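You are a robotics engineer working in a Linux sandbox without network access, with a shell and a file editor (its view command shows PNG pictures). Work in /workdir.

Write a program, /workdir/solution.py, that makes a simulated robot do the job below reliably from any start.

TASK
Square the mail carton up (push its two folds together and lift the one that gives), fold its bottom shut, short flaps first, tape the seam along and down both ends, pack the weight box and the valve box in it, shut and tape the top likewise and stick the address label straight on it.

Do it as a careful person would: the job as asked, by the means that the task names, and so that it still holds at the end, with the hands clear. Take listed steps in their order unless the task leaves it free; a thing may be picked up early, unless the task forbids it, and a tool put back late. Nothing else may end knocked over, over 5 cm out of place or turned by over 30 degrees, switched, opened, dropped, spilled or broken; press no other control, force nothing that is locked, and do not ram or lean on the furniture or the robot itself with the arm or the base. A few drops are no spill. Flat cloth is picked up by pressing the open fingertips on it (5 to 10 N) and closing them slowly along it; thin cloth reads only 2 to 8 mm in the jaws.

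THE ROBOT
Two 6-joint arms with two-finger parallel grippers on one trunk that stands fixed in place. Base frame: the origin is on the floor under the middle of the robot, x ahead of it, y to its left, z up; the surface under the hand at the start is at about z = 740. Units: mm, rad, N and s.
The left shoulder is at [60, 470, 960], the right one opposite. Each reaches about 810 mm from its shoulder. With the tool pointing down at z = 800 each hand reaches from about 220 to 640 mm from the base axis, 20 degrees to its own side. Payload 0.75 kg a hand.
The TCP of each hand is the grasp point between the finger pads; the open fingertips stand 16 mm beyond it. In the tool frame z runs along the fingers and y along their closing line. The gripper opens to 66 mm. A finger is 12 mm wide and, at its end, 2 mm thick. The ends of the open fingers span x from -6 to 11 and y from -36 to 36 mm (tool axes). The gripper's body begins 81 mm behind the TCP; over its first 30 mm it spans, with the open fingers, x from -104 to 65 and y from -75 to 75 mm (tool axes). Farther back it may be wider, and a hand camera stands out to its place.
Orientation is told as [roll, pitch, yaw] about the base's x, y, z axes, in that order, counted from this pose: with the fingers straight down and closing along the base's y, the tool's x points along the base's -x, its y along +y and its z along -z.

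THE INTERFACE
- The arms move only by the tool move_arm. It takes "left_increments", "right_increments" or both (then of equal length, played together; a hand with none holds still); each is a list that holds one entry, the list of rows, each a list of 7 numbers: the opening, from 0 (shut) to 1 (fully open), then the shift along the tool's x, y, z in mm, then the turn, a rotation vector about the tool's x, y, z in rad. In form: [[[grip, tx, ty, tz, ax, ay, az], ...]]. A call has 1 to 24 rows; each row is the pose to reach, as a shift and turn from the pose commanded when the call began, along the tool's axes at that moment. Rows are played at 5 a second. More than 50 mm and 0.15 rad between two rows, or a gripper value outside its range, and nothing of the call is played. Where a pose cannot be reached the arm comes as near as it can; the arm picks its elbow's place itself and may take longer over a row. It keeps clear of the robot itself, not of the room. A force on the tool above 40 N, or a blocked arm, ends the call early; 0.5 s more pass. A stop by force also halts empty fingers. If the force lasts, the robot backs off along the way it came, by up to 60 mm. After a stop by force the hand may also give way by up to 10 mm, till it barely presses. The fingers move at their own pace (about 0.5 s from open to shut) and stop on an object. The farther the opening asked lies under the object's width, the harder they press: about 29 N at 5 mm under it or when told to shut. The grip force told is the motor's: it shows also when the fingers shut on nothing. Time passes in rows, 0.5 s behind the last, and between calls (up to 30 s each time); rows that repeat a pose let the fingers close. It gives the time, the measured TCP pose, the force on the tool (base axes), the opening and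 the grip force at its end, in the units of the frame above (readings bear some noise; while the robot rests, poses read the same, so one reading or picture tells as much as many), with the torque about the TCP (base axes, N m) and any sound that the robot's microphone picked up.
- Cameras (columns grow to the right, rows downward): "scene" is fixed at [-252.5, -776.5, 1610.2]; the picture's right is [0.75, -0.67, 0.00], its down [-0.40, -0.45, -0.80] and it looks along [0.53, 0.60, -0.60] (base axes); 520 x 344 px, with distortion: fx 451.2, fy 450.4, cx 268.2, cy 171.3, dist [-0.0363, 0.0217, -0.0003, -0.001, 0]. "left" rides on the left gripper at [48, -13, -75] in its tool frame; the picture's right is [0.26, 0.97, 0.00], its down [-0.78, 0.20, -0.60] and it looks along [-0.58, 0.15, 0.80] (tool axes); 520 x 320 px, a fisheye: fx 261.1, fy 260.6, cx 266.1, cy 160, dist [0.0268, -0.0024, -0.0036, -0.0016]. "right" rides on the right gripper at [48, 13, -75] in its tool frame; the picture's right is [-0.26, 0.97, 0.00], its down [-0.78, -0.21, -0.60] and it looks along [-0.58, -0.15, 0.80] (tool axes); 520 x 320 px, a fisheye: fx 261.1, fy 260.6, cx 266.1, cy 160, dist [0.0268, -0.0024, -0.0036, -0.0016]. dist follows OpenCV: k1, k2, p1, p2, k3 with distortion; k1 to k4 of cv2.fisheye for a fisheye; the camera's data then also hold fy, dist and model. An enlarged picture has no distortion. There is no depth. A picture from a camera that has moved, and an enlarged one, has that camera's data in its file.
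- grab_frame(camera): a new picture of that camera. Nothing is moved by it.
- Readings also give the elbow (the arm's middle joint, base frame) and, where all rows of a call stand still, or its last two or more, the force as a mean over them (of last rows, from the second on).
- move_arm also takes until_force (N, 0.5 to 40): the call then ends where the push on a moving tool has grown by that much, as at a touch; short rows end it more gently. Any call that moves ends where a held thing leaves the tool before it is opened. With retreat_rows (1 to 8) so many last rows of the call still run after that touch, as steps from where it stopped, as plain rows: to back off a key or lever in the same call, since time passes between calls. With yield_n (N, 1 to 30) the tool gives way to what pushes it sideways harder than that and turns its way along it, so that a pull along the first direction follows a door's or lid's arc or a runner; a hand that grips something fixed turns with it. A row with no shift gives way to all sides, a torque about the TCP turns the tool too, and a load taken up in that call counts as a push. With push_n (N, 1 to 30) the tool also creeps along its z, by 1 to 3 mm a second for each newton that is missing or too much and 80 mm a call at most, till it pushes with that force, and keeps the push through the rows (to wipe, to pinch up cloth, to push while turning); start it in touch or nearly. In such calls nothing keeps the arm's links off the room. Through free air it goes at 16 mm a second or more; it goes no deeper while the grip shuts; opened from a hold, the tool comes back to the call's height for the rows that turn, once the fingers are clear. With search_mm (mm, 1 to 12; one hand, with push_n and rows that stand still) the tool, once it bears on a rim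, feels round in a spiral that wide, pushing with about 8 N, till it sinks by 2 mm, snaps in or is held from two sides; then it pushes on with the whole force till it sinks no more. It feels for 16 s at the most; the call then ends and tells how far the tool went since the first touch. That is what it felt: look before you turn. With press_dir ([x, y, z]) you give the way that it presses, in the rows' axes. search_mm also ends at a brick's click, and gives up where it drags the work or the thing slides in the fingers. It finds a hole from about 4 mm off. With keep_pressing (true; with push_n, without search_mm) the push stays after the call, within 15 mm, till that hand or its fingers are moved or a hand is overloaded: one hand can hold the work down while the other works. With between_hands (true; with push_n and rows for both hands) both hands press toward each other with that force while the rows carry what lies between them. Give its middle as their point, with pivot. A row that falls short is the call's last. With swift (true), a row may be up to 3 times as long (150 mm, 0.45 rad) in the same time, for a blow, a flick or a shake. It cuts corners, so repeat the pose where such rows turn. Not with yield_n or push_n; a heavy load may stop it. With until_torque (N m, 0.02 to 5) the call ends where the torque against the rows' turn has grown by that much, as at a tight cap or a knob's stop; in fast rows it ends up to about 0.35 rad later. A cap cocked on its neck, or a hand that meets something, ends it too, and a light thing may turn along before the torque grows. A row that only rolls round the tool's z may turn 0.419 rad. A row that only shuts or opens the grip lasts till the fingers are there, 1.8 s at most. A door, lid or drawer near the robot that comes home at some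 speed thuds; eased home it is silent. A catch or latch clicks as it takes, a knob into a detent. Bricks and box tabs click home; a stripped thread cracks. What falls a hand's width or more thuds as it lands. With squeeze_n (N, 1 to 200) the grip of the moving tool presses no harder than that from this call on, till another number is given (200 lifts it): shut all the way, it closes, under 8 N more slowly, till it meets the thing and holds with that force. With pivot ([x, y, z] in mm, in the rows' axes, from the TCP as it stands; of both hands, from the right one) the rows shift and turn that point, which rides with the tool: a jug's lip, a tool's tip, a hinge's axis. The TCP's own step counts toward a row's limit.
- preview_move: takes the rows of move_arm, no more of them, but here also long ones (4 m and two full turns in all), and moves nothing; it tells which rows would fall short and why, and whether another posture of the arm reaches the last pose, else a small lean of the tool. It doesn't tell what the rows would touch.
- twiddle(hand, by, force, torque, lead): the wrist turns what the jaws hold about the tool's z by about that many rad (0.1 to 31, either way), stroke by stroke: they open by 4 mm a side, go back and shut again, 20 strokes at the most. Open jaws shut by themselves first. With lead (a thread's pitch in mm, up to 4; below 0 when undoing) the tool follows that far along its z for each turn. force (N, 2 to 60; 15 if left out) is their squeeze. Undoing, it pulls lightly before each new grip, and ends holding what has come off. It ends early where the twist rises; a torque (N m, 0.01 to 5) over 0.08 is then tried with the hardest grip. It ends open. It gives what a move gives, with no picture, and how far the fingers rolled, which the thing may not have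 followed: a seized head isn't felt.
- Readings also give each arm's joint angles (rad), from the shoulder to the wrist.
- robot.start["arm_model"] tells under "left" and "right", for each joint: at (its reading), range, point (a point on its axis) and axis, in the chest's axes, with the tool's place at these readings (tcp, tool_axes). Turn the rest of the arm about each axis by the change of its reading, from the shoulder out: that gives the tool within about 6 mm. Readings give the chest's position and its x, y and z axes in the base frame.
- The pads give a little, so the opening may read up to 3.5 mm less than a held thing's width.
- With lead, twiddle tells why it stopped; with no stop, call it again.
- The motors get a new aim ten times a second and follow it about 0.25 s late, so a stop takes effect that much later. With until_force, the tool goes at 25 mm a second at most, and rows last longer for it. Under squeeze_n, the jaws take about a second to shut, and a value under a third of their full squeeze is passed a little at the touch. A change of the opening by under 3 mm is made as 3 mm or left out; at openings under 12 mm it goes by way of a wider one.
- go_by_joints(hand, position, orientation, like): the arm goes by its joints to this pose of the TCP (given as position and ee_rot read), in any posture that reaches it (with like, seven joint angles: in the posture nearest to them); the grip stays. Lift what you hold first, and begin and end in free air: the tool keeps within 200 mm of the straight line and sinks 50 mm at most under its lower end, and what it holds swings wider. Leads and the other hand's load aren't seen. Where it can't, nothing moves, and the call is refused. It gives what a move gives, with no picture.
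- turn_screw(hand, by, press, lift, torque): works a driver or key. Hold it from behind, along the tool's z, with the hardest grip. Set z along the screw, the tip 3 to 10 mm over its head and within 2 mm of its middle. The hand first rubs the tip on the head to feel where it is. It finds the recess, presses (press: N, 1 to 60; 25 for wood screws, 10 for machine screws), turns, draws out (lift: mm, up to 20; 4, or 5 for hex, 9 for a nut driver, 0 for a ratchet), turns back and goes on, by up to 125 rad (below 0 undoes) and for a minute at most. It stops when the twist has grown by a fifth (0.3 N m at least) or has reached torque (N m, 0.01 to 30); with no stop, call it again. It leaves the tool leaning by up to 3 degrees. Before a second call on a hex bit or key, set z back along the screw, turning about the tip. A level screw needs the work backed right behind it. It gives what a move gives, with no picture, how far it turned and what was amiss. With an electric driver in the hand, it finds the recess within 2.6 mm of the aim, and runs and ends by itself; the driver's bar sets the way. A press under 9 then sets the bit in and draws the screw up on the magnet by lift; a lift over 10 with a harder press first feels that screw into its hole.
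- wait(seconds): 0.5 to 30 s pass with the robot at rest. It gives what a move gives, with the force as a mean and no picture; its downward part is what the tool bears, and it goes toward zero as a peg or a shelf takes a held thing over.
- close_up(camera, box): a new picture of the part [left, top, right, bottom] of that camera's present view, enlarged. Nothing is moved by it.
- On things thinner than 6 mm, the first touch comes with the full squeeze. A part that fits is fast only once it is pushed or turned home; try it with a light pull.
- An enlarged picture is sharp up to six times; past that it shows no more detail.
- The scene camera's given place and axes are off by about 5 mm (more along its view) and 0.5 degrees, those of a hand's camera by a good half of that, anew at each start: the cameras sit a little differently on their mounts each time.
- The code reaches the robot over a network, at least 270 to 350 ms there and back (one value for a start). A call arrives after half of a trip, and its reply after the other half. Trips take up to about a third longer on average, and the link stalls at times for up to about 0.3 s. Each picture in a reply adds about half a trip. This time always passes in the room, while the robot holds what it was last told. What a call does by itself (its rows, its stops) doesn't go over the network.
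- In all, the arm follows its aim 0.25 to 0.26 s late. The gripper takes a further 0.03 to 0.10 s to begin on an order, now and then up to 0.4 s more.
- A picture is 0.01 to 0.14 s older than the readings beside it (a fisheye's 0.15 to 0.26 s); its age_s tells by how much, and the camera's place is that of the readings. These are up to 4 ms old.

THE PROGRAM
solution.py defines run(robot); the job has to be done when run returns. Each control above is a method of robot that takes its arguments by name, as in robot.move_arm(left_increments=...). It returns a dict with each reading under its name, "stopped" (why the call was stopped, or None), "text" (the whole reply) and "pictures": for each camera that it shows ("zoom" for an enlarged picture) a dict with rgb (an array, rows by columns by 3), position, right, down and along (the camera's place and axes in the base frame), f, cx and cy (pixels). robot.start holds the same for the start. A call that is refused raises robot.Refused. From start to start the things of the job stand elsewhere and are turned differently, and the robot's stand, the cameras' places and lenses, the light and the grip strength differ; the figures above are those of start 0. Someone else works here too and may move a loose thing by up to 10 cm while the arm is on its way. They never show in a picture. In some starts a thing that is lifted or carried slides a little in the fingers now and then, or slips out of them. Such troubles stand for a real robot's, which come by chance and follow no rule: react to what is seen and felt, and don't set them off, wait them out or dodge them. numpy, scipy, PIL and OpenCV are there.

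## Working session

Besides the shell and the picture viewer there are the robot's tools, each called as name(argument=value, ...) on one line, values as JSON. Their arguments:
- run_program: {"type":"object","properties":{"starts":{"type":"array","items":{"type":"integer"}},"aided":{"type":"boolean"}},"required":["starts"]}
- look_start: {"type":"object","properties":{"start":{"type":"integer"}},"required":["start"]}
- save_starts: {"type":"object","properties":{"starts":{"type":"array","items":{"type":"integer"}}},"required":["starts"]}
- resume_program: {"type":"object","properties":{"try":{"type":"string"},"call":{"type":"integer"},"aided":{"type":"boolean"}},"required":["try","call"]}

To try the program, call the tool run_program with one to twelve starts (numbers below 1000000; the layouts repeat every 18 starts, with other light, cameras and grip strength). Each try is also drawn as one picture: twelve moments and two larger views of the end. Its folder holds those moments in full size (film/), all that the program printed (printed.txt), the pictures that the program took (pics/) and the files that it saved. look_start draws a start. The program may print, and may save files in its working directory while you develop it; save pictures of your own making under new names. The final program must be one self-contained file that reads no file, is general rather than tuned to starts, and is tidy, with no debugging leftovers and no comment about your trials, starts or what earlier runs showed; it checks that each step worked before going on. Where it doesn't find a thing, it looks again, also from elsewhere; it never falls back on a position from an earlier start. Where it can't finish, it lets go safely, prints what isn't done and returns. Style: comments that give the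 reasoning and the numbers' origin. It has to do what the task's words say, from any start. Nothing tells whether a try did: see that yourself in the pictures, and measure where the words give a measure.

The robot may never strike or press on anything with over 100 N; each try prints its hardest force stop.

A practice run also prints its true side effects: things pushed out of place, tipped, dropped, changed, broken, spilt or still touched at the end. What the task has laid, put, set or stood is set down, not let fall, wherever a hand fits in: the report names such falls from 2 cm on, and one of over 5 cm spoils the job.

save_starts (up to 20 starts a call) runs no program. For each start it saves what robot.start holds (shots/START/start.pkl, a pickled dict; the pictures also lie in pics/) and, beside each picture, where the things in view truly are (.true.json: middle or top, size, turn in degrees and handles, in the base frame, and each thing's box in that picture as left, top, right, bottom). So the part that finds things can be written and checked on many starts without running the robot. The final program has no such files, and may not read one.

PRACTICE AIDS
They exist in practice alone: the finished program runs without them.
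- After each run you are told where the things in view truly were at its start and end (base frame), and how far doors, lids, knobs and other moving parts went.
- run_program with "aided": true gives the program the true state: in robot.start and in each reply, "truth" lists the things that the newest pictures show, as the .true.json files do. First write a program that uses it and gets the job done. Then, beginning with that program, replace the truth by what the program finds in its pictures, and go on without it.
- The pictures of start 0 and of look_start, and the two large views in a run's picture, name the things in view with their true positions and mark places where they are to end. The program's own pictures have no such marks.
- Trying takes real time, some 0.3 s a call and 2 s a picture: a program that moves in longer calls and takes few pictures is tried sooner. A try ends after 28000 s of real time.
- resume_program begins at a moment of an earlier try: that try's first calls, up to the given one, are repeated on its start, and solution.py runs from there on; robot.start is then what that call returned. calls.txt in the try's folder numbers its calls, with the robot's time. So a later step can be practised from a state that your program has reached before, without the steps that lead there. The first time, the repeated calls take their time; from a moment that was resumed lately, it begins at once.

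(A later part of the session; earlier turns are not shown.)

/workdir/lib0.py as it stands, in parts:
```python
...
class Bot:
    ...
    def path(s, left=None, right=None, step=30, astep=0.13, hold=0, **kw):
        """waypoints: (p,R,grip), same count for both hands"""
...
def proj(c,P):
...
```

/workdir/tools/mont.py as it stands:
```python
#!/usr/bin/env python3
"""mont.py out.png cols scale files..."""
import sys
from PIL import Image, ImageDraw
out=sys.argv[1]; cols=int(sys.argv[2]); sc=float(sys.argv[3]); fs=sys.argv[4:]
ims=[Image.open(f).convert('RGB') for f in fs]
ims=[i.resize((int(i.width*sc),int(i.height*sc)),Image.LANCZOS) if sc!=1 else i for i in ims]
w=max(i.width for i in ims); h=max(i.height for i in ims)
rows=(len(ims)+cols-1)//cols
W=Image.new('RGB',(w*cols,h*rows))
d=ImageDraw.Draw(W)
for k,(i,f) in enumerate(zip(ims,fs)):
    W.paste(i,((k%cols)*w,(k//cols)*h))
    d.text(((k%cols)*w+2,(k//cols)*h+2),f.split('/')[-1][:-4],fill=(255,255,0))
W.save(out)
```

run_program(starts=[3,21], aided=true)

```text
start 3: the program ran to its end; ended at 224 s after 116 calls; force stops 0; side effects: none; picture: runs/016_start3/film.png
truly, at the start (base frame, mm): mail carton middle [390.0, -115.0, 742.0], turned -90.0 degrees; weight box middle [420.0, 183.0, 758.0], turned -107.0 degrees; mail carton inside top [345.0, -115.0, 828.0], turned -90.0 degrees; valve box middle [277.0, 147.0, 760.0], turned 64.0 degrees; address label middle [515.0, 130.0, 815.0], turned -90.0 degrees; mail carton left bottom flap middle [300.0, -80.0, 749.0], turned to 0.0 degrees (shut 90.0, open 0.0); label feeder middle [541.0, 130.0, 777.0], turned -90.0 degrees; mail carton front bottom flap middle [296.0, -115.0, 742.0], turned to 0.0 degrees (shut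 90.0, open 0.0); mail carton left wall middle [390.0, -80.0, 749.0], turned to 2.0 degrees (shut 90.0, open 0.0); mail carton back bottom flap middle [296.0, -285.0, 752.0], turned to 0.0 degrees (shut 90.0, open 0.0); mail carton left top flap middle [480.0, -80.0, 749.0], turned to 0.0 degrees (shut 90.0, open 0.0); mail carton back wall middle [390.0, -285.0, 752.0], turned to 178.0 degrees (shut 90.0, open 0.0); mail carton front top flap middle [484.0, -115.0, 742.0], turned to 0.0 degrees (shut 90.0, open 0.0); mail carton back top flap middle [484.0, -285.0, 752.0], turned to 0.0 degrees (shut 90.0, open 0.0)
truly, at the end (base frame, mm): weight box middle [420.0, 183.0, 758.0], turned -107.0 degrees; mail carton inside top [345.0, -115.0, 828.0], turned -90.0 degrees; valve box middle [277.0, 147.0, 760.0], turned 64.0 degrees; address label middle [515.0, 130.0, 815.0], turned -90.0 degrees; red tape gun middle [364.0, -556.0, 769.0], turned 10.0 degrees; mail carton left bottom flap middle [300.0, -80.0, 749.0], turned to 0.0 degrees (shut 90.0, open 0.0); mail carton front bottom flap middle [296.0, -115.0, 742.0], turned to 0.0 degrees (shut 90.0, open 0.0); mail carton left wall middle [390.0, -80.0, 749.0], turned to 2.0 degrees (shut 90.0, open 0.0); mail carton right bottom flap middle [300.0, -320.0, 745.0], turned to -0.0 degrees (shut 90.0, open 0.0); mail carton back bottom flap middle [296.0, -285.0, 752.0], turned to 0.0 degrees (shut 90.0, open 0.0); mail carton back wall middle [390.0, -285.0, 752.0], turned to 178.0 degrees (shut 90.0, open 0.0); mail carton left top flap middle [480.0, -80.0, 749.0], turned to 0.0 degrees (shut 90.0, open 0.0); mail carton back top flap middle [484.0, -285.0, 752.0], turned to 0.0 degrees (shut 90.0, open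 0.0); mail carton front top flap middle [484.0, -115.0, 742.0], turned to 0.0 degrees (shut 90.0, open 0.0); label feeder middle [541.0, 130.0, 777.0], turned -90.0 degrees
truly, parts that move: mail carton left bottom flap turns from 90 (shut) to 0 (open) degrees: 0 at the start, 0 to 0 on the way, 0 at the end; mail carton front bottom flap turns from 90 (shut) to 0 (open) degrees: 0 at the start, 0 to 0 on the way, 0 at the end; mail carton left wall turns from 90 (shut) to 0 (open) degrees: 2 at the start, 2 to 2 on the way, 2 at the end; mail carton back bottom flap turns from 90 (shut) to 0 (open) degrees: 0 at the start, 0 to 0 on the way, 0 at the end; mail carton left top flap turns from 90 (shut) to 0 (open) degrees: 0 at the start, 0 to 0 on the way, 0 at the end; mail carton back wall turns from 90 (shut) to 0 (open) degrees: 178 at the start, 178 to 178 on the way, 178 at the end; mail carton front top flap turns from 90 (shut) to 0 (open) degrees: 0 at the start, 0 to 0 on the way, 0 at the end; mail carton back top flap turns from 90 (shut) to 0 (open) degrees: 0 at the start, 0 to 0 on the way, 0 at the end

start 21: the program ran to its end; ended at 242 s after 121 calls; force stops 0; side effects: none; picture: runs/016_start21/film.png
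truly, at the start (base frame, mm): mail carton middle [390.0, -115.0, 742.0], turned -90.0 degrees; weight box middle [420.0, 183.0, 758.0], turned -107.0 degrees; mail carton inside top [345.0, -115.0, 828.0], turned -90.0 degrees; valve box middle [277.0, 147.0, 760.0], turned 64.0 degrees; address label middle [515.0, 130.0, 815.0], turned -90.0 degrees; mail carton back wall middle [390.0, -285.0, 752.0], turned to 178.0 degrees (shut 90.0, open 0.0); mail carton back bottom flap middle [296.0, -285.0, 752.0], turned to 0.0 degrees (shut 90.0, open 0.0); mail carton left wall middle [390.0, -80.0, 749.0], turned to 2.0 degrees (shut 90.0, open 0.0); mail carton front bottom flap middle [296.0, -115.0, 742.0], turned to 0.0 degrees (shut 90.0, open 0.0); mail carton back top flap middle [484.0, -285.0, 752.0], turned to 0.0 degrees (shut 90.0, open 0.0); mail carton left bottom flap middle [300.0, -80.0, 749.0], turned to 0.0 degrees (shut 90.0, open 0.0); mail carton front top flap middle [484.0, -115.0, 742.0], turned to 0.0 degrees (shut 90.0, open 0.0); mail carton left top flap middle [480.0, -80.0, 749.0], turned to 0.0 degrees (shut 90.0, open 0.0); label feeder middle [541.0, 130.0, 777.0], turned -90.0 degrees; red tape gun middle [364.0, -556.0, 769.0], turned 10.0 degrees; leaflet middle [779.0, -200.0, 873.0], turned -90.0 degrees
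truly, at the end (base frame, mm): weight box middle [420.0, 183.0, 758.0], turned -107.0 degrees; mail carton inside top [345.0, -115.0, 828.0], turned -90.0 degrees; valve box middle [277.0, 147.0, 760.0], turned 64.0 degrees; address label middle [515.0, 130.0, 815.0], turned -90.0 degrees; mail carton front bottom flap middle [296.0, -115.0, 742.0], turned to 0.0 degrees (shut 90.0, open 0.0); mail carton left bottom flap middle [300.0, -80.0, 749.0], turned to 0.0 degrees (shut 90.0, open 0.0); red tape gun middle [364.0, -556.0, 769.0], turned 10.0 degrees; mail carton back bottom flap middle [296.0, -285.0, 752.0], turned to 0.0 degrees (shut 90.0, open 0.0); mail carton right bottom flap middle [300.0, -320.0, 745.0], turned to -0.0 degrees (shut 90.0, open 0.0); mail carton left wall middle [390.0, -80.0, 749.0], turned to 2.0 degrees (shut 90.0, open 0.0); mail carton back wall middle [390.0, -285.0, 752.0], turned to 178.0 degrees (shut 90.0, open 0.0); mail carton back top flap middle [484.0, -285.0, 752.0], turned to 0.0 degrees (shut 90.0, open 0.0); mail carton left top flap middle [480.0, -80.0, 749.0], turned to 0.0 degrees (shut 90.0, open 0.0); mail carton front top flap middle [484.0, -115.0, 742.0], turned to 0.0 degrees (shut 90.0, open 0.0)
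truly, parts that move: mail carton back wall turns from 90 (shut) to 0 (open) degrees: 178 at the start, 178 to 178 on the way, 178 at the end; mail carton back bottom flap turns from 90 (shut) to 0 (open) degrees: 0 at the start, 0 to 0 on the way, 0 at the end; mail carton left wall turns from 90 (shut) to 0 (open) degrees: 2 at the start, 2 to 2 on the way, 2 at the end; mail carton front bottom flap turns from 90 (shut) to 0 (open) degrees: 0 at the start, 0 to 0 on the way, 0 at the end; mail carton back top flap turns from 90 (shut) to 0 (open) degrees: 0 at the start, 0 to 0 on the way, 0 at the end; mail carton left bottom flap turns from 90 (shut) to 0 (open) degrees: 0 at the start, 0 to 0 on the way, 0 at the end; mail carton front top flap turns from 90 (shut) to 0 (open) degrees: 0 at the start, 0 to 0 on the way, 0 at the end; mail carton left top flap turns from 90 (shut) to 0 (open) degrees: 0 at the start, 0 to 0 on the way, 0 at the end
```

```bash
cd /workdir && cat lib0.py && cat exp.py && cat tools/mk.py tools/last.sh && ls runs
```

```text
import numpy as np
from scipy.spatial.transform import Rotation as Rot, Slerp
R0 = np.diag([-1.0, 1.0, -1.0])
def rpy2R(e): return Rot.from_euler('xyz', e).as_matrix() @ R0
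def R2rpy(R): return Rot.from_matrix(R @ R0).as_euler('xyz')
def rv(v): return Rot.from_rotvec(v).as_matrix()
def unrv(R): return Rot.from_matrix(R).as_rotvec()
def A(*v): return np.array(v, float)
def unit(v): v=np.asarray(v,float); return v/np.linalg.norm(v)
def frame(z, y):
    z=unit(z); y=np.asarray(y,float); y=unit(y-z*(y@z)); return np.column_stack([np.cross(y,z),y,z])
np.set_printoptions(precision=1, suppress=True, linewidth=200)
class Bot:
    def __init__(s, robot):
        s.r=robot; s.last=robot.start; s.cmd={}; s.grip={}
        for h in ('left','right'):
            s.cmd[h]=s.pose(h); s.grip[h]=1.0
    def pose(s,h): return np.array(s.last[h+'_position']), rpy2R(s.last[h+'_ee_rot'])
    def path(s, left=None, right=None, step=30, astep=0.13, hold=0, **kw):
        """waypoints: (p,R,grip), same count for both hands"""
        W={h:w for h,w in (('left',left),('right',right)) if w is not None}
        cur={h:(s.cmd[h][0],s.cmd[h][1],s.grip[h]) for h in W}
        rows={h:[] for h in W}
        for k in range(len(next(iter(W.values())))):
            n=1; nxt={}
            for h in W:
                p,R,g=W[h][k]; p=cur[h][0] if p is None else np.asarray(p,float); R=cur[h][1] if R is None else R; g=cur[h][2] if g is None else g
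                nxt[h]=(p,R,g)
                n=max(n,int(np.ceil(np.linalg.norm(p-cur[h][0])/step)),int(np.ceil(np.linalg.norm(unrv(cur[h][1].T@R))/astep)))
            for h in W:
                p0,Ra,g0=cur[h]; p,R,g=nxt[h]; w=unrv(Ra.T@R)
                for i in range(1,n+1): rows[h].append((p0+(p-p0)*i/n, Ra@rv(w*i/n), g))
            cur=nxt
        for h in W: rows[h]+=[rows[h][-1]]*hold
        N=len(next(iter(rows.values())))
        for h in W:
            q=q6(h,s.last[h+'_joint angles'])
            for p,R,g in rows[h]:
                q2=ik(h,p,R,q)
                if margin(q2)<0: log('UNREACHABLE',h,p,np.degrees(R2rpy(R)),None if q2 is None else np.round(q2,2).tolist()); raise RuntimeError('unreachable')
                q=q2
        for a in range(0,N,24):
            args={}
            for h in W:
                p0,Ra=s.cmd[h]
                args[h+'_increments']=[[[float(g),*map(float,Ra.T@(p-p0)),*map(float,unrv(Ra.T@R))] for p,R,g in rows[h][a:a+24]]]
            s.last=s.r.move_arm(**args,**kw)
            import json
            with open('track.txt','a') as f:
                for h in W:
                    q=q6(h,s.last[h+'_joint angles'])
                    f.write(json.dumps([h,s.last['clock'],q.tolist(),[ik(h,p,R,q).round(4).tolist() for p,R,g in rows[h][a:a+24][-4:]],s.last[h+'_wrist_force'],s.last[h+'_finger_gap']])+'\n')
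            for h in W:
                p,R,g=rows[h][a:a+24][-1]; s.cmd[h]=(p,R); s.grip[h]=g
            if s.last['stopped']:
                log('STOPPED',s.last['stopped'])
                for h in W: s.cmd[h]=s.pose(h)
                break
        return s.last
    def go(s,h,p=None,R=None,g=None,**kw): return s.path(**{h:[(p,R,g)]},**kw)
    def show(s,tag='',hs=('left','right')):
        for h in hs:
            p,R=s.pose(h)
            log(tag,h,'t',s.last['clock'],'p',p,'err',p-s.cmd[h][0],'aerr',np.degrees(unrv(R@s.cmd[h][1].T)),'F',s.last[h+'_wrist_force'],'gap',s.last[h+'_finger_gap'])
    def zoom_at(s,P,w=120,cam='scene'):
        c=s.r.start['pictures']['scene'] if 'scene' in s.r.start.get('pictures',{}) else s.scene()
        d=np.asarray(P,float)-c['position']; u=c['cx']+c['f']*(d@c['right'])/(d@c['along']); v=c['cy']+c['f']*(d@c['down'])/(d@c['along'])
        h=w*344/520; u=min(max(u,w/2),520-w/2); v=min(max(v,h/2),344-h/2)
        return s.r.close_up(camera=cam,box=[int(u-w/2),int(v-h/2),int(u+w/2),int(v+h/2)])
    def scene(s):
        if not hasattr(s,'_sc'): s._sc=s.r.grab_frame(camera='scene')['pictures']['scene']
        return s._sc
def T(reply): return {t['name']:t for t in reply.get('truth',[])}
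def proj(c,P):
    d=np.atleast_2d(np.asarray(P,float))-c['position']; x=d@c['right']; y=d@c['down']; z=d@c['along']
    if c.get('model')=='fisheye':
        r=np.hypot(x,y)+1e-9; t=np.arctan2(r,z); k=c['dist']; td=t*(1+k[0]*t**2+k[1]*t**4+k[2]*t**6+k[3]*t**8); a,b=x/r*td,y/r*td
    else:
        a,b=x/z,y/z
        if c.get('model')=='radial':
            k=c['dist']; r2=a*a+b*b; m=1+k[0]*r2+k[1]*r2**2+k[4]*r2**3
            a,b=a*m+2*k[2]*a*b+k[3]*(r2+2*a*a), b*m+k[2]*(r2+2*b*b)+2*k[3]*a*b
    return np.column_stack([c['cx']+c['f']*a,c['cy']+c.get('fy',c['f'])*b])
def hand_zoom(b,h,P,w=160):
    c=b.r.grab_frame(camera=h)['pictures'][h]
    u,v=proj(c,P)[0]; hh=w*320/520; u=min(max(u,w/2),520-w/2); v=min(max(v,hh/2),320-hh/2)
    return b.r.close_up(camera=h,box=[int(u-w/2),int(v-hh/2),int(u+w/2),int(v+hh/2)])
def rays(c,uv):
    uv=np.atleast_2d(np.asarray(uv,float)); a=(uv[:,0]-c['cx'])/c['f']; b=(uv[:,1]-c['cy'])/c.get('fy',c['f'])
    if c.get('model')=='fisheye':
        td=np.hypot(a,b)+1e-12; t=td.copy(); k=c['dist']
        for _ in range(8): t=td/(1+k[0]*t**2+k[1]*t**4+k[2]*t**6+k[3]*t**8)
        d=np.column_stack([np.sin(t)*a/td,np.sin(t)*b/td,np.cos(t)])
    else:
        x,y=a.copy(),b.copy()
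        if c.get('model')=='radial':
            k=c['dist']
            for _ in range(6):
                r2=x*x+y*y; m=1+k[0]*r2+k[1]*r2**2+k[4]*r2**3
                x,y=(a-2*k[2]*x*y-k[3]*(r2+2*x*x))/m,(b-k[2]*(r2+2*y*y)-2*k[3]*x*y)/m
        d=np.column_stack([x,y,np.ones_like(x)])
    d=d@np.array([c['right'],c['down'],c['along']]); return d/np.linalg.norm(d,axis=1,keepdims=True)
def onplane(c,uv,z):
    d=rays(c,uv); p=np.asarray(c['position']); return p+d*((z-p[2])/d[:,2])[:,None]
def Rx(a): return rv([a,0,0])
def Ry(a): return rv([0,a,0])
def Rz(a): return rv([0,0,a])
SH={'left':A(60,470,960),'right':A(60,-470,960)}
LO=A(-3.054,-1.815,0.035,-3.054,-1.8326,-3.054); HI=A(3.054,1.2217,3.1067,3.054,2.199,3.054)
L1=np.hypot(60,300); A1=np.arctan2(60,300)
TOOL=np.array([[0,0,1.],[0,1,0],[-1,0,0]])
def q6(h,q):
    q=np.delete(np.asarray(q,float),2)
    return q*(A(-1,1,1,-1,1,-1) if h=='left' else 1)
def fk(h,q):
    """q: six joints in the right arm's signs"""
    Ra=Rz(q[0])@Ry(q[1]); e=SH[h]+Ra@A(60,0,300); Rb=Ra@Ry(q[2]-np.pi/2); w=e+Rb@A(300,0,0)
    Rc=Rb@Rx(q[3])@Ry(q[4])@Rx(q[5]); return w+Rc@A(200,0,0),Rc@TOOL,e,w
def ik(h,p,R,near=None):
    w=np.asarray(p)-R[:,2]*200-SH[h]; r=np.hypot(w[0],w[1]); d=np.hypot(r,w[2])
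    if d>L1+300-0.01 or d<40: return None
    q1=np.arctan2(w[1],w[0]); a=np.arctan2(r,w[2]); 
    q2=a-np.arccos((L1**2+d*d-300**2)/(2*L1*d))-A1
    q3=np.pi-np.arccos((L1**2+300**2-d*d)/(2*L1*300))+A1
    M=(Rz(q1)@Ry(q2+q3-np.pi/2)).T@R@TOOL.T
    sols=[]
    for sg in (1,-1):
        q5=sg*np.arccos(np.clip(M[0,0],-1,1)); q4=np.arctan2(sg*M[1,0],-sg*M[2,0]); q6_=np.arctan2(sg*M[0,1],sg*M[0,2])
        sols.append(A(q1,q2,q3,q4,q5,q6_))
    if near is None: return sols
    return min(sols,key=lambda q:np.abs(q-near)[3:].sum())
def margin(q): return -9 if q is None else float(np.minimum(q-LO,HI-q).min())

def log(*a):
    with open('log.txt','a') as f: print(*a,file=f)
class Truth:
    def __init__(s): s.d={}
    def up(s,r):
        s.new=T(r); s.d.update(s.new); return s
    def carton(s,tag=''):
        n=s.new; o=[]
        if 'mail carton' in n: t=n['mail carton']; o.append(f"C{[int(x) for x in t['centre']]} y{t['yaw']:.0f} t{t['tilt']}")
        for k in sorted(n):
            t=n[k]
            if 'now' in t: o.append(''.join(w[0] for w in k.split()[2:]).replace('f','F',0)+f":{t['now']:.0f}")
        log(tag,' '.join(o))
def q7(h,q):
    q=np.asarray(q,float)*(A(-1,1,1,-1,1,-1) if h=='left' else 1); return [float(x) for x in np.insert(q,2,0)]
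def joints_to(b,h,p,R,near):
    q=ik(h,p,R,np.radians(near)); 
    b.last=b.r.go_by_joints(hand=h,position=[float(x) for x in p],orientation=[float(x) for x in R2rpy(R)],like=q7(h,q)); b.cmd[h]=(np.asarray(p,float),R)
    log('joints',np.degrees(q),np.degrees(q6(h,b.last[h+'_joint angles'])),b.last['stopped'])
def gunR(trav,lean):
    t=A(np.cos(trav),np.sin(trav),0); up=A(0,0,1)
    x=-(up*np.cos(lean)+t*np.sin(lean)); z=np.cross(up,t); y=np.cross(z,x); return np.column_stack([x,y,z])
def jmove(b,h,p,R,g=None,near=None,**kw):
    q0=ik(h,*b.cmd[h],q6(h,b.last[h+'_joint angles']))
    q1=ik(h,p,R)[0] if near is None else ik(h,p,R,np.radians(near))
    n=int(np.ceil(np.abs(q1-q0).max()/0.07))+1
    log('jmove',np.degrees(q0),np.degrees(q1))
    return b.path(**{h:[(*fk(h,q0+(q1-q0)*k/n)[:2],g) for k in range(1,n+1)]},step=45,astep=0.145,**kw)
def mark(b,name):
    """state for resuming"""
    import json
    with open('marks.txt','a') as f: f.write(json.dumps({'name':name,'clock':b.last['clock'],'cmd':{h:[b.cmd[h][0].tolist(),b.cmd[h][1].tolist()] for h in b.cmd},'grip':b.grip})+'\n')
def restore(b):
    for h in b.cmd: b.cmd[h]=(np.array(STATE['cmd'][h][0]),np.array(STATE['cmd'][h][1]))
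    b.grip=dict(STATE['grip'])
def sounds(r): return [l for l in r['text'].split('\n') if not l.startswith(('left','right','chest','clock'))]
import json
def run(robot):
    b=Bot(robot); tr=Truth().up(robot.start); rng=np.random.default_rng(int(robot.start['left_position'][0]))
    c=tr.d['mail carton']; Rc=Rz(np.radians(c['yaw']+90)); C=A(*c['centre'][:2],750)+Rc@A(0,-85,0)
    log(json.dumps(c))
    for h,o in (('right','left'),('left','right')):
        s=1 if h=='left' else -1
        jmove(b,o,A(330,-s*450,1000),rpy2R([0,0,0]))
        n=0
        while n<14:
            q0=q6(h,b.last[h+'_joint angles'])
            p=C+A(rng.uniform(-150,60),rng.uniform(-120,120)+s*100,rng.uniform(170,330))
            R=rpy2R([rng.uniform(-.9,.9),rng.uniform(-.9,.6),rng.uniform(-1.5,1.5)])
            sol=ik(h,p,R)
            if sol is None or margin(sol[0])<0.15 or sol[0][4]<0.3 or abs(sol[0][3])>1.7: continue
            cam=p+R@A(48,-13*s,-75); ax=R@A(-.58,.15*s,.8); d=unit(C-cam)
            if d@ax<0.9 or (d@(R@A(-.78,.2*s,-.6)))>0.0: continue
            n+=1
            jmove(b,h,p,R)
            r=robot.grab_frame(camera=h); pc=r['pictures'][h]
            np.savez(f'cal_{h}_{n}.npz',q=q6(h,b.last[h+'_joint angles']),q0=q0,p=b.pose(h)[0],R=b.pose(h)[1],**{k:v for k,v in pc.items()})
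            for k in range(2):
                try: b.go(h,b.cmd[h][0]+rng.normal(0,15,3),step=rng.uniform(4,25))
                except RuntimeError: pass
#!/usr/bin/env python3
"""mk.py [try markname] : build solution.py = lib0 + exp (+ state of a mark); prints call number"""
import sys,json,glob
hdr=''
if len(sys.argv)>2:
    d=glob.glob(f'/workdir/runs/{sys.argv[1]}*')[0]
    m=[json.loads(l) for l in open(d+'/marks.txt')]; m=[x for x in m if x['name']==sys.argv[2]][-1]
    hdr='STATE=%r\n'%m
    calls=[l.split() for l in open(d+'/calls.txt') if l[0].isdigit()]
    c=min((c for c in calls if c[3] not in('close_up','grab_frame')),key=lambda c:abs(float(c[1])-m['clock'])); print(d.split('/')[-1],'call',c)
open('/workdir/solution.py','w').write(open('/workdir/lib0.py').read()+hdr+open('/workdir/exp.py').read())
#!/bin/bash
# last.sh [cols scale glob] : log + montage of newest run
d=$(ls -d /workdir/runs/*/ | sort -V | tail -1); echo $d; cat $d/log.txt 2>/dev/null | cut -c1-220; 
[ -n "$1" ] && /workdir/tools/mont.py /workdir/pics/m.png $1 $2 $(ls $d/pics/${3:-*zoom}.png | grep -v '/000_'); date
002_start1
003_start6
004_start0
005_start0
006_start3
007_start3
008_start0
009_start3
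010_start3
011_start3
012_start3
013_start3
014_start3
015_start3
016_start21
016_start3
```

View /workdir/start0/pics/000_scene.png

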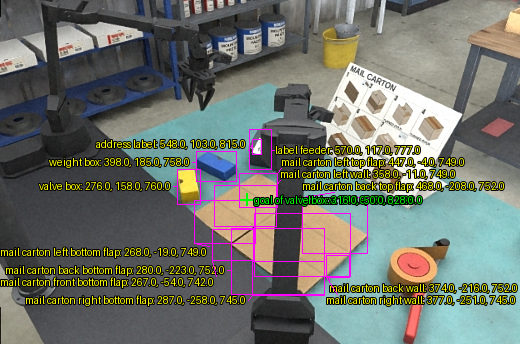

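```bash
cd /workdir && python3 -c "
import json
for t in json.load(open('shots/3/pics/000_scene.true.json')): print(t)
" 2>&1 | cut -c1-420; ls shots/3/pics; wc -l runs/016_start*/track.txt; head -c 600 runs/016_start3/track.txt
```

```text
time_s
things
000_left.json
000_left.png
000_left.true.json
000_right.json
000_right.png
000_right.true.json
000_scene.json
000_scene.png
000_scene.true.json
   93 runs/016_start21/track.txt
   88 runs/016_start3/track.txt
  181 total
["left", 3.4, [-0.075, -0.251, 2.054, -0.01, 1.353, -0.073], [[-0.2627, -0.1559, 1.9062, -0.0002, 1.3944, -0.2627], [-0.1998, -0.1938, 1.9573, -0.0001, 1.3802, -0.1998], [-0.1369, -0.2318, 2.0083, -0.0001, 1.3661, -0.1369], [-0.0739, -0.2697, 2.0594, -0.0, 1.3519, -0.0739]], [6.7, -0.8, 2.6], 66.1]
["right", 7.4, [0.918, -0.227, 2.025, -0.34, 1.286, 0.003], [[0.9433, -0.1403, 1.8737, -0.283, 1.3615, 0.2015], [0.9348, -0.1723, 1.9276, -0.3048, 1.3348, 0.136], [0.9264, -0.2044, 1.9815, -0.3266, 1.3082, 0.0705], [0.918, -0.2365, 2.0353, -0.3485, 1.2815, 0.005]], [3.6, 6.2, 2.0], 66.1]
["right", 9
```

```bash
cd /workdir && python3 -c "
import json
for t in json.load(open('shots/3/pics/000_scene.true.json'))['things']: print(t)
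" 2>&1 | cut -c1-520
cat > tools/fric.py <<'E'
import json,sys,numpy as np
sys.path.insert(0,'/workdir')
from lib0 import *
np.set_printoptions(precision=4,suppress=True,linewidth=200)
for run in ('016_start3','016_start21'):
  for hand in ('left','right'):
    D=[json.loads(l) for l in open(f'runs/{run}/track.txt')]
    D=[d for d in D if d[0]==hand]
    E=[];S=[];Q=[];prev=None
    for d in D:
        q=np.array(d[2]); c=np.array(d[3]); 
        if len(c)>1: v=c[-1]-c[-2]
        elif prev is not None: v=c[-1]-prev
        else: v=np.zeros(6)
        prev=c[-1]
        E.append(q-c[-1]); S.append(v); Q.append(q)
    E=np.array(E);S=np.array(S);Q=np.array(Q)
    print(run,hand,len(E))
    for j in range(6):
        p=S[:,j]>0.008; n=S[:,j]<-0.008
        print(j,'pos %.4f+-%.4f  neg %.4f+-%.4f  rest %.4f+-%.4f'%(E[p,j].mean(),E[p,j].std(),E[n,j].mean(),E[n,j].std(),E[~p&~n,j].mean(),E[~p&~n,j].std()))
E
python3 tools/fric.py
```

```text
{'name': 'mail carton', 'centre': [390.0, -115.0, 742.0], 'size': [240.0, 101.0, 4.0], 'yaw': -90.0, 'tilt': 0, 'foot_top_z': [740.0, 743.0]}
{'name': 'weight box', 'centre': [420.0, 183.0, 758.0], 'size': [120.0, 55.0, 36.0], 'yaw': -107.0, 'tilt': 0, 'foot_top_z': [740.0, 776.0], 'box': [196, 107, 217, 143]}
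{'name': 'mail carton inside', 'top': [345.0, -115.0, 828.0], 'size': [228.0, 158.0], 'yaw': -90.0}
{'name': 'valve box', 'centre': [277.0, 147.0, 760.0], 'size': [110.0, 52.0, 40.0], 'yaw': 64.0, 'tilt': 0, 'foot_top_z': [740.0, 780.0], 'box': [154, 144, 176, 165]}
{'name': 'address label', 'centre': [515.0, 130.0, 815.0], 'size': [76.0, 114.0, 0.0], 'yaw': -90.0, 'tilt': 0, 'foot_top_z': [814.0, 816.0], 'box': [217, 101, 259, 128]}
{'name': 'mail carton left bottom flap', 'centre': [300.0, -80.0, 749.0], 'handles': [[265.0, -107.0, 750.0]], 'moves': 'turns', 'axis': [0.0, -1.0, 0.03], 'pivot': [343.0, -80.0, 749.0], 'now': 0.0, 'shut_open': [90.0, 0.0], 'box': [177, 176, 224, 234]}
{'name': 'label feeder', 'centre': [541.0, 130.0, 777.0], 'size': [120.0, 118.0, 75.0], 'yaw': -90.0, 'tilt': 0, 'foot_top_z': [740.0, 815.0], 'box': [223, 94, 270, 143]}
{'name': 'mail carton front bottom flap', 'centre': [296.0, -115.0, 742.0], 'handles': [[261.0, -76.0, 742.0]], 'moves': 'turns', 'axis': [0.0, 1.0, 0.0], 'pivot': [339.0, -115.0, 742.0], 'now': 0.0, 'shut_open': [90.0, 0.0], 'box': [176, 188, 223, 235]}
{'name': 'mail carton left wall', 'centre': [390.0, -80.0, 749.0], 'moves': 'turns', 'axis': [-1.0, 0.0, 0.0], 'pivot': [390.0, -165.0, 750.0], 'now': 2.0, 'shut_open': [90.0, 0.0], 'box': [203, 165, 256, 221]}
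{'name': 'mail carton back bottom flap', 'centre': [296.0, -285.0, 752.0], 'handles': [[261.0, -324.0, 752.0]], 'moves': 'turns', 'axis': [0.0, -1.0, 0.0], 'pivot': [339.0, -285.0, 752.0], 'now': 0.0, 'shut_open': [90.0, 0.0], 'box': [195, 223, 261, 318]}
{'name': 'mail carton left top flap', 'centre': [480.0, -80.0, 749.0], 'handles': [[515.0, -80.0, 749.0]], 'moves': 'turns', 'axis': [0.0, 1.0, -0.03], 'pivot': [437.0, -80.0, 749.0], 'now': 0.0, 'shut_open': [90.0, 0.0], 'box': [233, 155, 283, 207]}
{'name': 'mail carton back wall', 'centre': [390.0, -285.0, 752.0], 'moves': 'turns', 'axis': [-1.0, 0.0, 0.0], 'pivot': [390.0, -405.0, 750.0], 'now': 178.0, 'shut_open': [90.0, 0.0], 'box': [223, 207, 299, 303]}
{'name': 'mail carton front top flap', 'centre': [484.0, -115.0, 742.0], 'handles': [[519.0, -115.0, 742.0]], 'moves': 'turns', 'axis': [0.0, -1.0, 0.0], 'pivot': [441.0, -115.0, 742.0], 'now': 0.0, 'shut_open': [90.0, 0.0], 'box': [258, 155, 283, 208]}
{'name': 'mail carton back top flap', 'centre': [484.0, -285.0, 752.0], 'handles': [[519.0, -285.0, 752.0]], 'moves': 'turns', 'axis': [0.0, 1.0, 0.0], 'pivot': [441.0, -285.0, 752.0], 'now': 0.0, 'shut_open': [90.0, 0.0], 'box': [258, 197, 327, 283]}
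016_start3 left 45
0 pos -0.0041+-0.0015  neg 0.0009+-0.0020  rest -0.0025+-0.0028
1 pos -0.0041+-0.0074  neg 0.0372+-0.0086  rest 0.0213+-0.0179
2 pos -0.0126+-0.0087  neg 0.0014+-0.0130  rest 0.0048+-0.0045
3 pos 0.0045+-0.0096  neg 0.0170+-0.0108  rest 0.0065+-0.0065
4 pos -0.0016+-0.0061  neg 0.0067+-0.0044  rest 0.0008+-0.0030
5 pos -0.0084+-0.0095  neg -0.0003+-0.0114  rest -0.0028+-0.0067
016_start3 right 43
0 pos -0.0073+-0.0036  neg -0.0028+-0.0040  rest -0.0010+-0.0039
1 pos -0.0119+-0.0042  neg 0.0137+-0.0053  rest -0.0045+-0.0067
2 pos -0.0054+-0.0037  neg 0.0133+-0.0036  rest -0.0000+-0.0053
3 pos 0.0077+-0.0035  neg 0.0086+-0.0037  rest 0.0075+-0.0051
4 pos -0.0062+-0.0043  neg 0.0042+-0.0046  rest 0.0001+-0.0041
5 pos -0.0116+-0.0050  neg -0.0040+-0.0057  rest -0.0082+-0.0067
016_start21 left 46
0 pos -0.0034+-0.0020  neg 0.0003+-0.0019  rest -0.0009+-0.0021
1 pos -0.0082+-0.0055  neg 0.0382+-0.0086  rest 0.0149+-0.0205
2 pos -0.0092+-0.0085  neg 0.0084+-0.0098  rest -0.0030+-0.0074
3 pos 0.0068+-0.0030  neg 0.0112+-0.0037  rest 0.0094+-0.0051
4 pos -0.0019+-0.0062  neg 0.0064+-0.0050  rest 0.0016+-0.0037
5 pos -0.0055+-0.0043  neg 0.0004+-0.0038  rest 0.0013+-0.0037
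016_start21 right 47
0 pos -0.0038+-0.0037  neg 0.0005+-0.0026  rest 0.0000+-0.0050
1 pos -0.0073+-0.0077  neg 0.0173+-0.0047  rest 0.0065+-0.0083
2 pos -0.0098+-0.0060  neg 0.0073+-0.0063  rest 0.0019+-0.0057
3 pos -0.0016+-0.0133  neg 0.0042+-0.0090  rest 0.0009+-0.0058
4 pos -0.0013+-0.0050  neg 0.0042+-0.0033  rest 0.0004+-0.0079
5 pos -0.0056+-0.0099  neg 0.0014+-0.0135  rest -0.0041+-0.0043
```

```bash
cd /workdir && cat > tools/calview.py <<'E'
import sys,numpy as np,cv2
sys.path.insert(0,'/workdir')
from lib0 import *
def load(f):
    z=np.load(f,allow_pickle=True); return {k:(z[k].item() if z[k].ndim==0 else z[k]) for k in z.files}
# flat carton outline in base frame
xs=(254,526); P=[(254,5,745),(526,5,745),(526,-405,750),(254,-405,750)]
ims=[]
for h in ('left','right'):
  for n in (1,3,5,7,9,11):
    c=load(f'runs/016_start3/cal_{h}_{n}.npz'); im=c['rgb'][:,:,::-1].copy()
    for a,b in zip(P,P[1:]+P[:1]):
        L=np.linspace(a,b,30); uv=proj(c,L)
        cv2.polylines(im,[np.round(uv).astype(np.int32)],False,(0,0,255),1)
    ims.append(im)
cv2.imwrite('pics/m.png',np.vstack([np.hstack(ims[i:i+3]) for i in range(0,12,3)]))
print(c.keys(),c['position'],c['age_s'] if 'age_s' in c else None)
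E
python3 tools/calview.py
```

```text
dict_keys(['q', 'q0', 'p', 'R', 'position', 'right', 'down', 'along', 'f', 'cx', 'cy', 'fy', 'dist', 'model', 'age_s', 'rgb']) [ 229.7 -203.8 1058.9] 0.183
```

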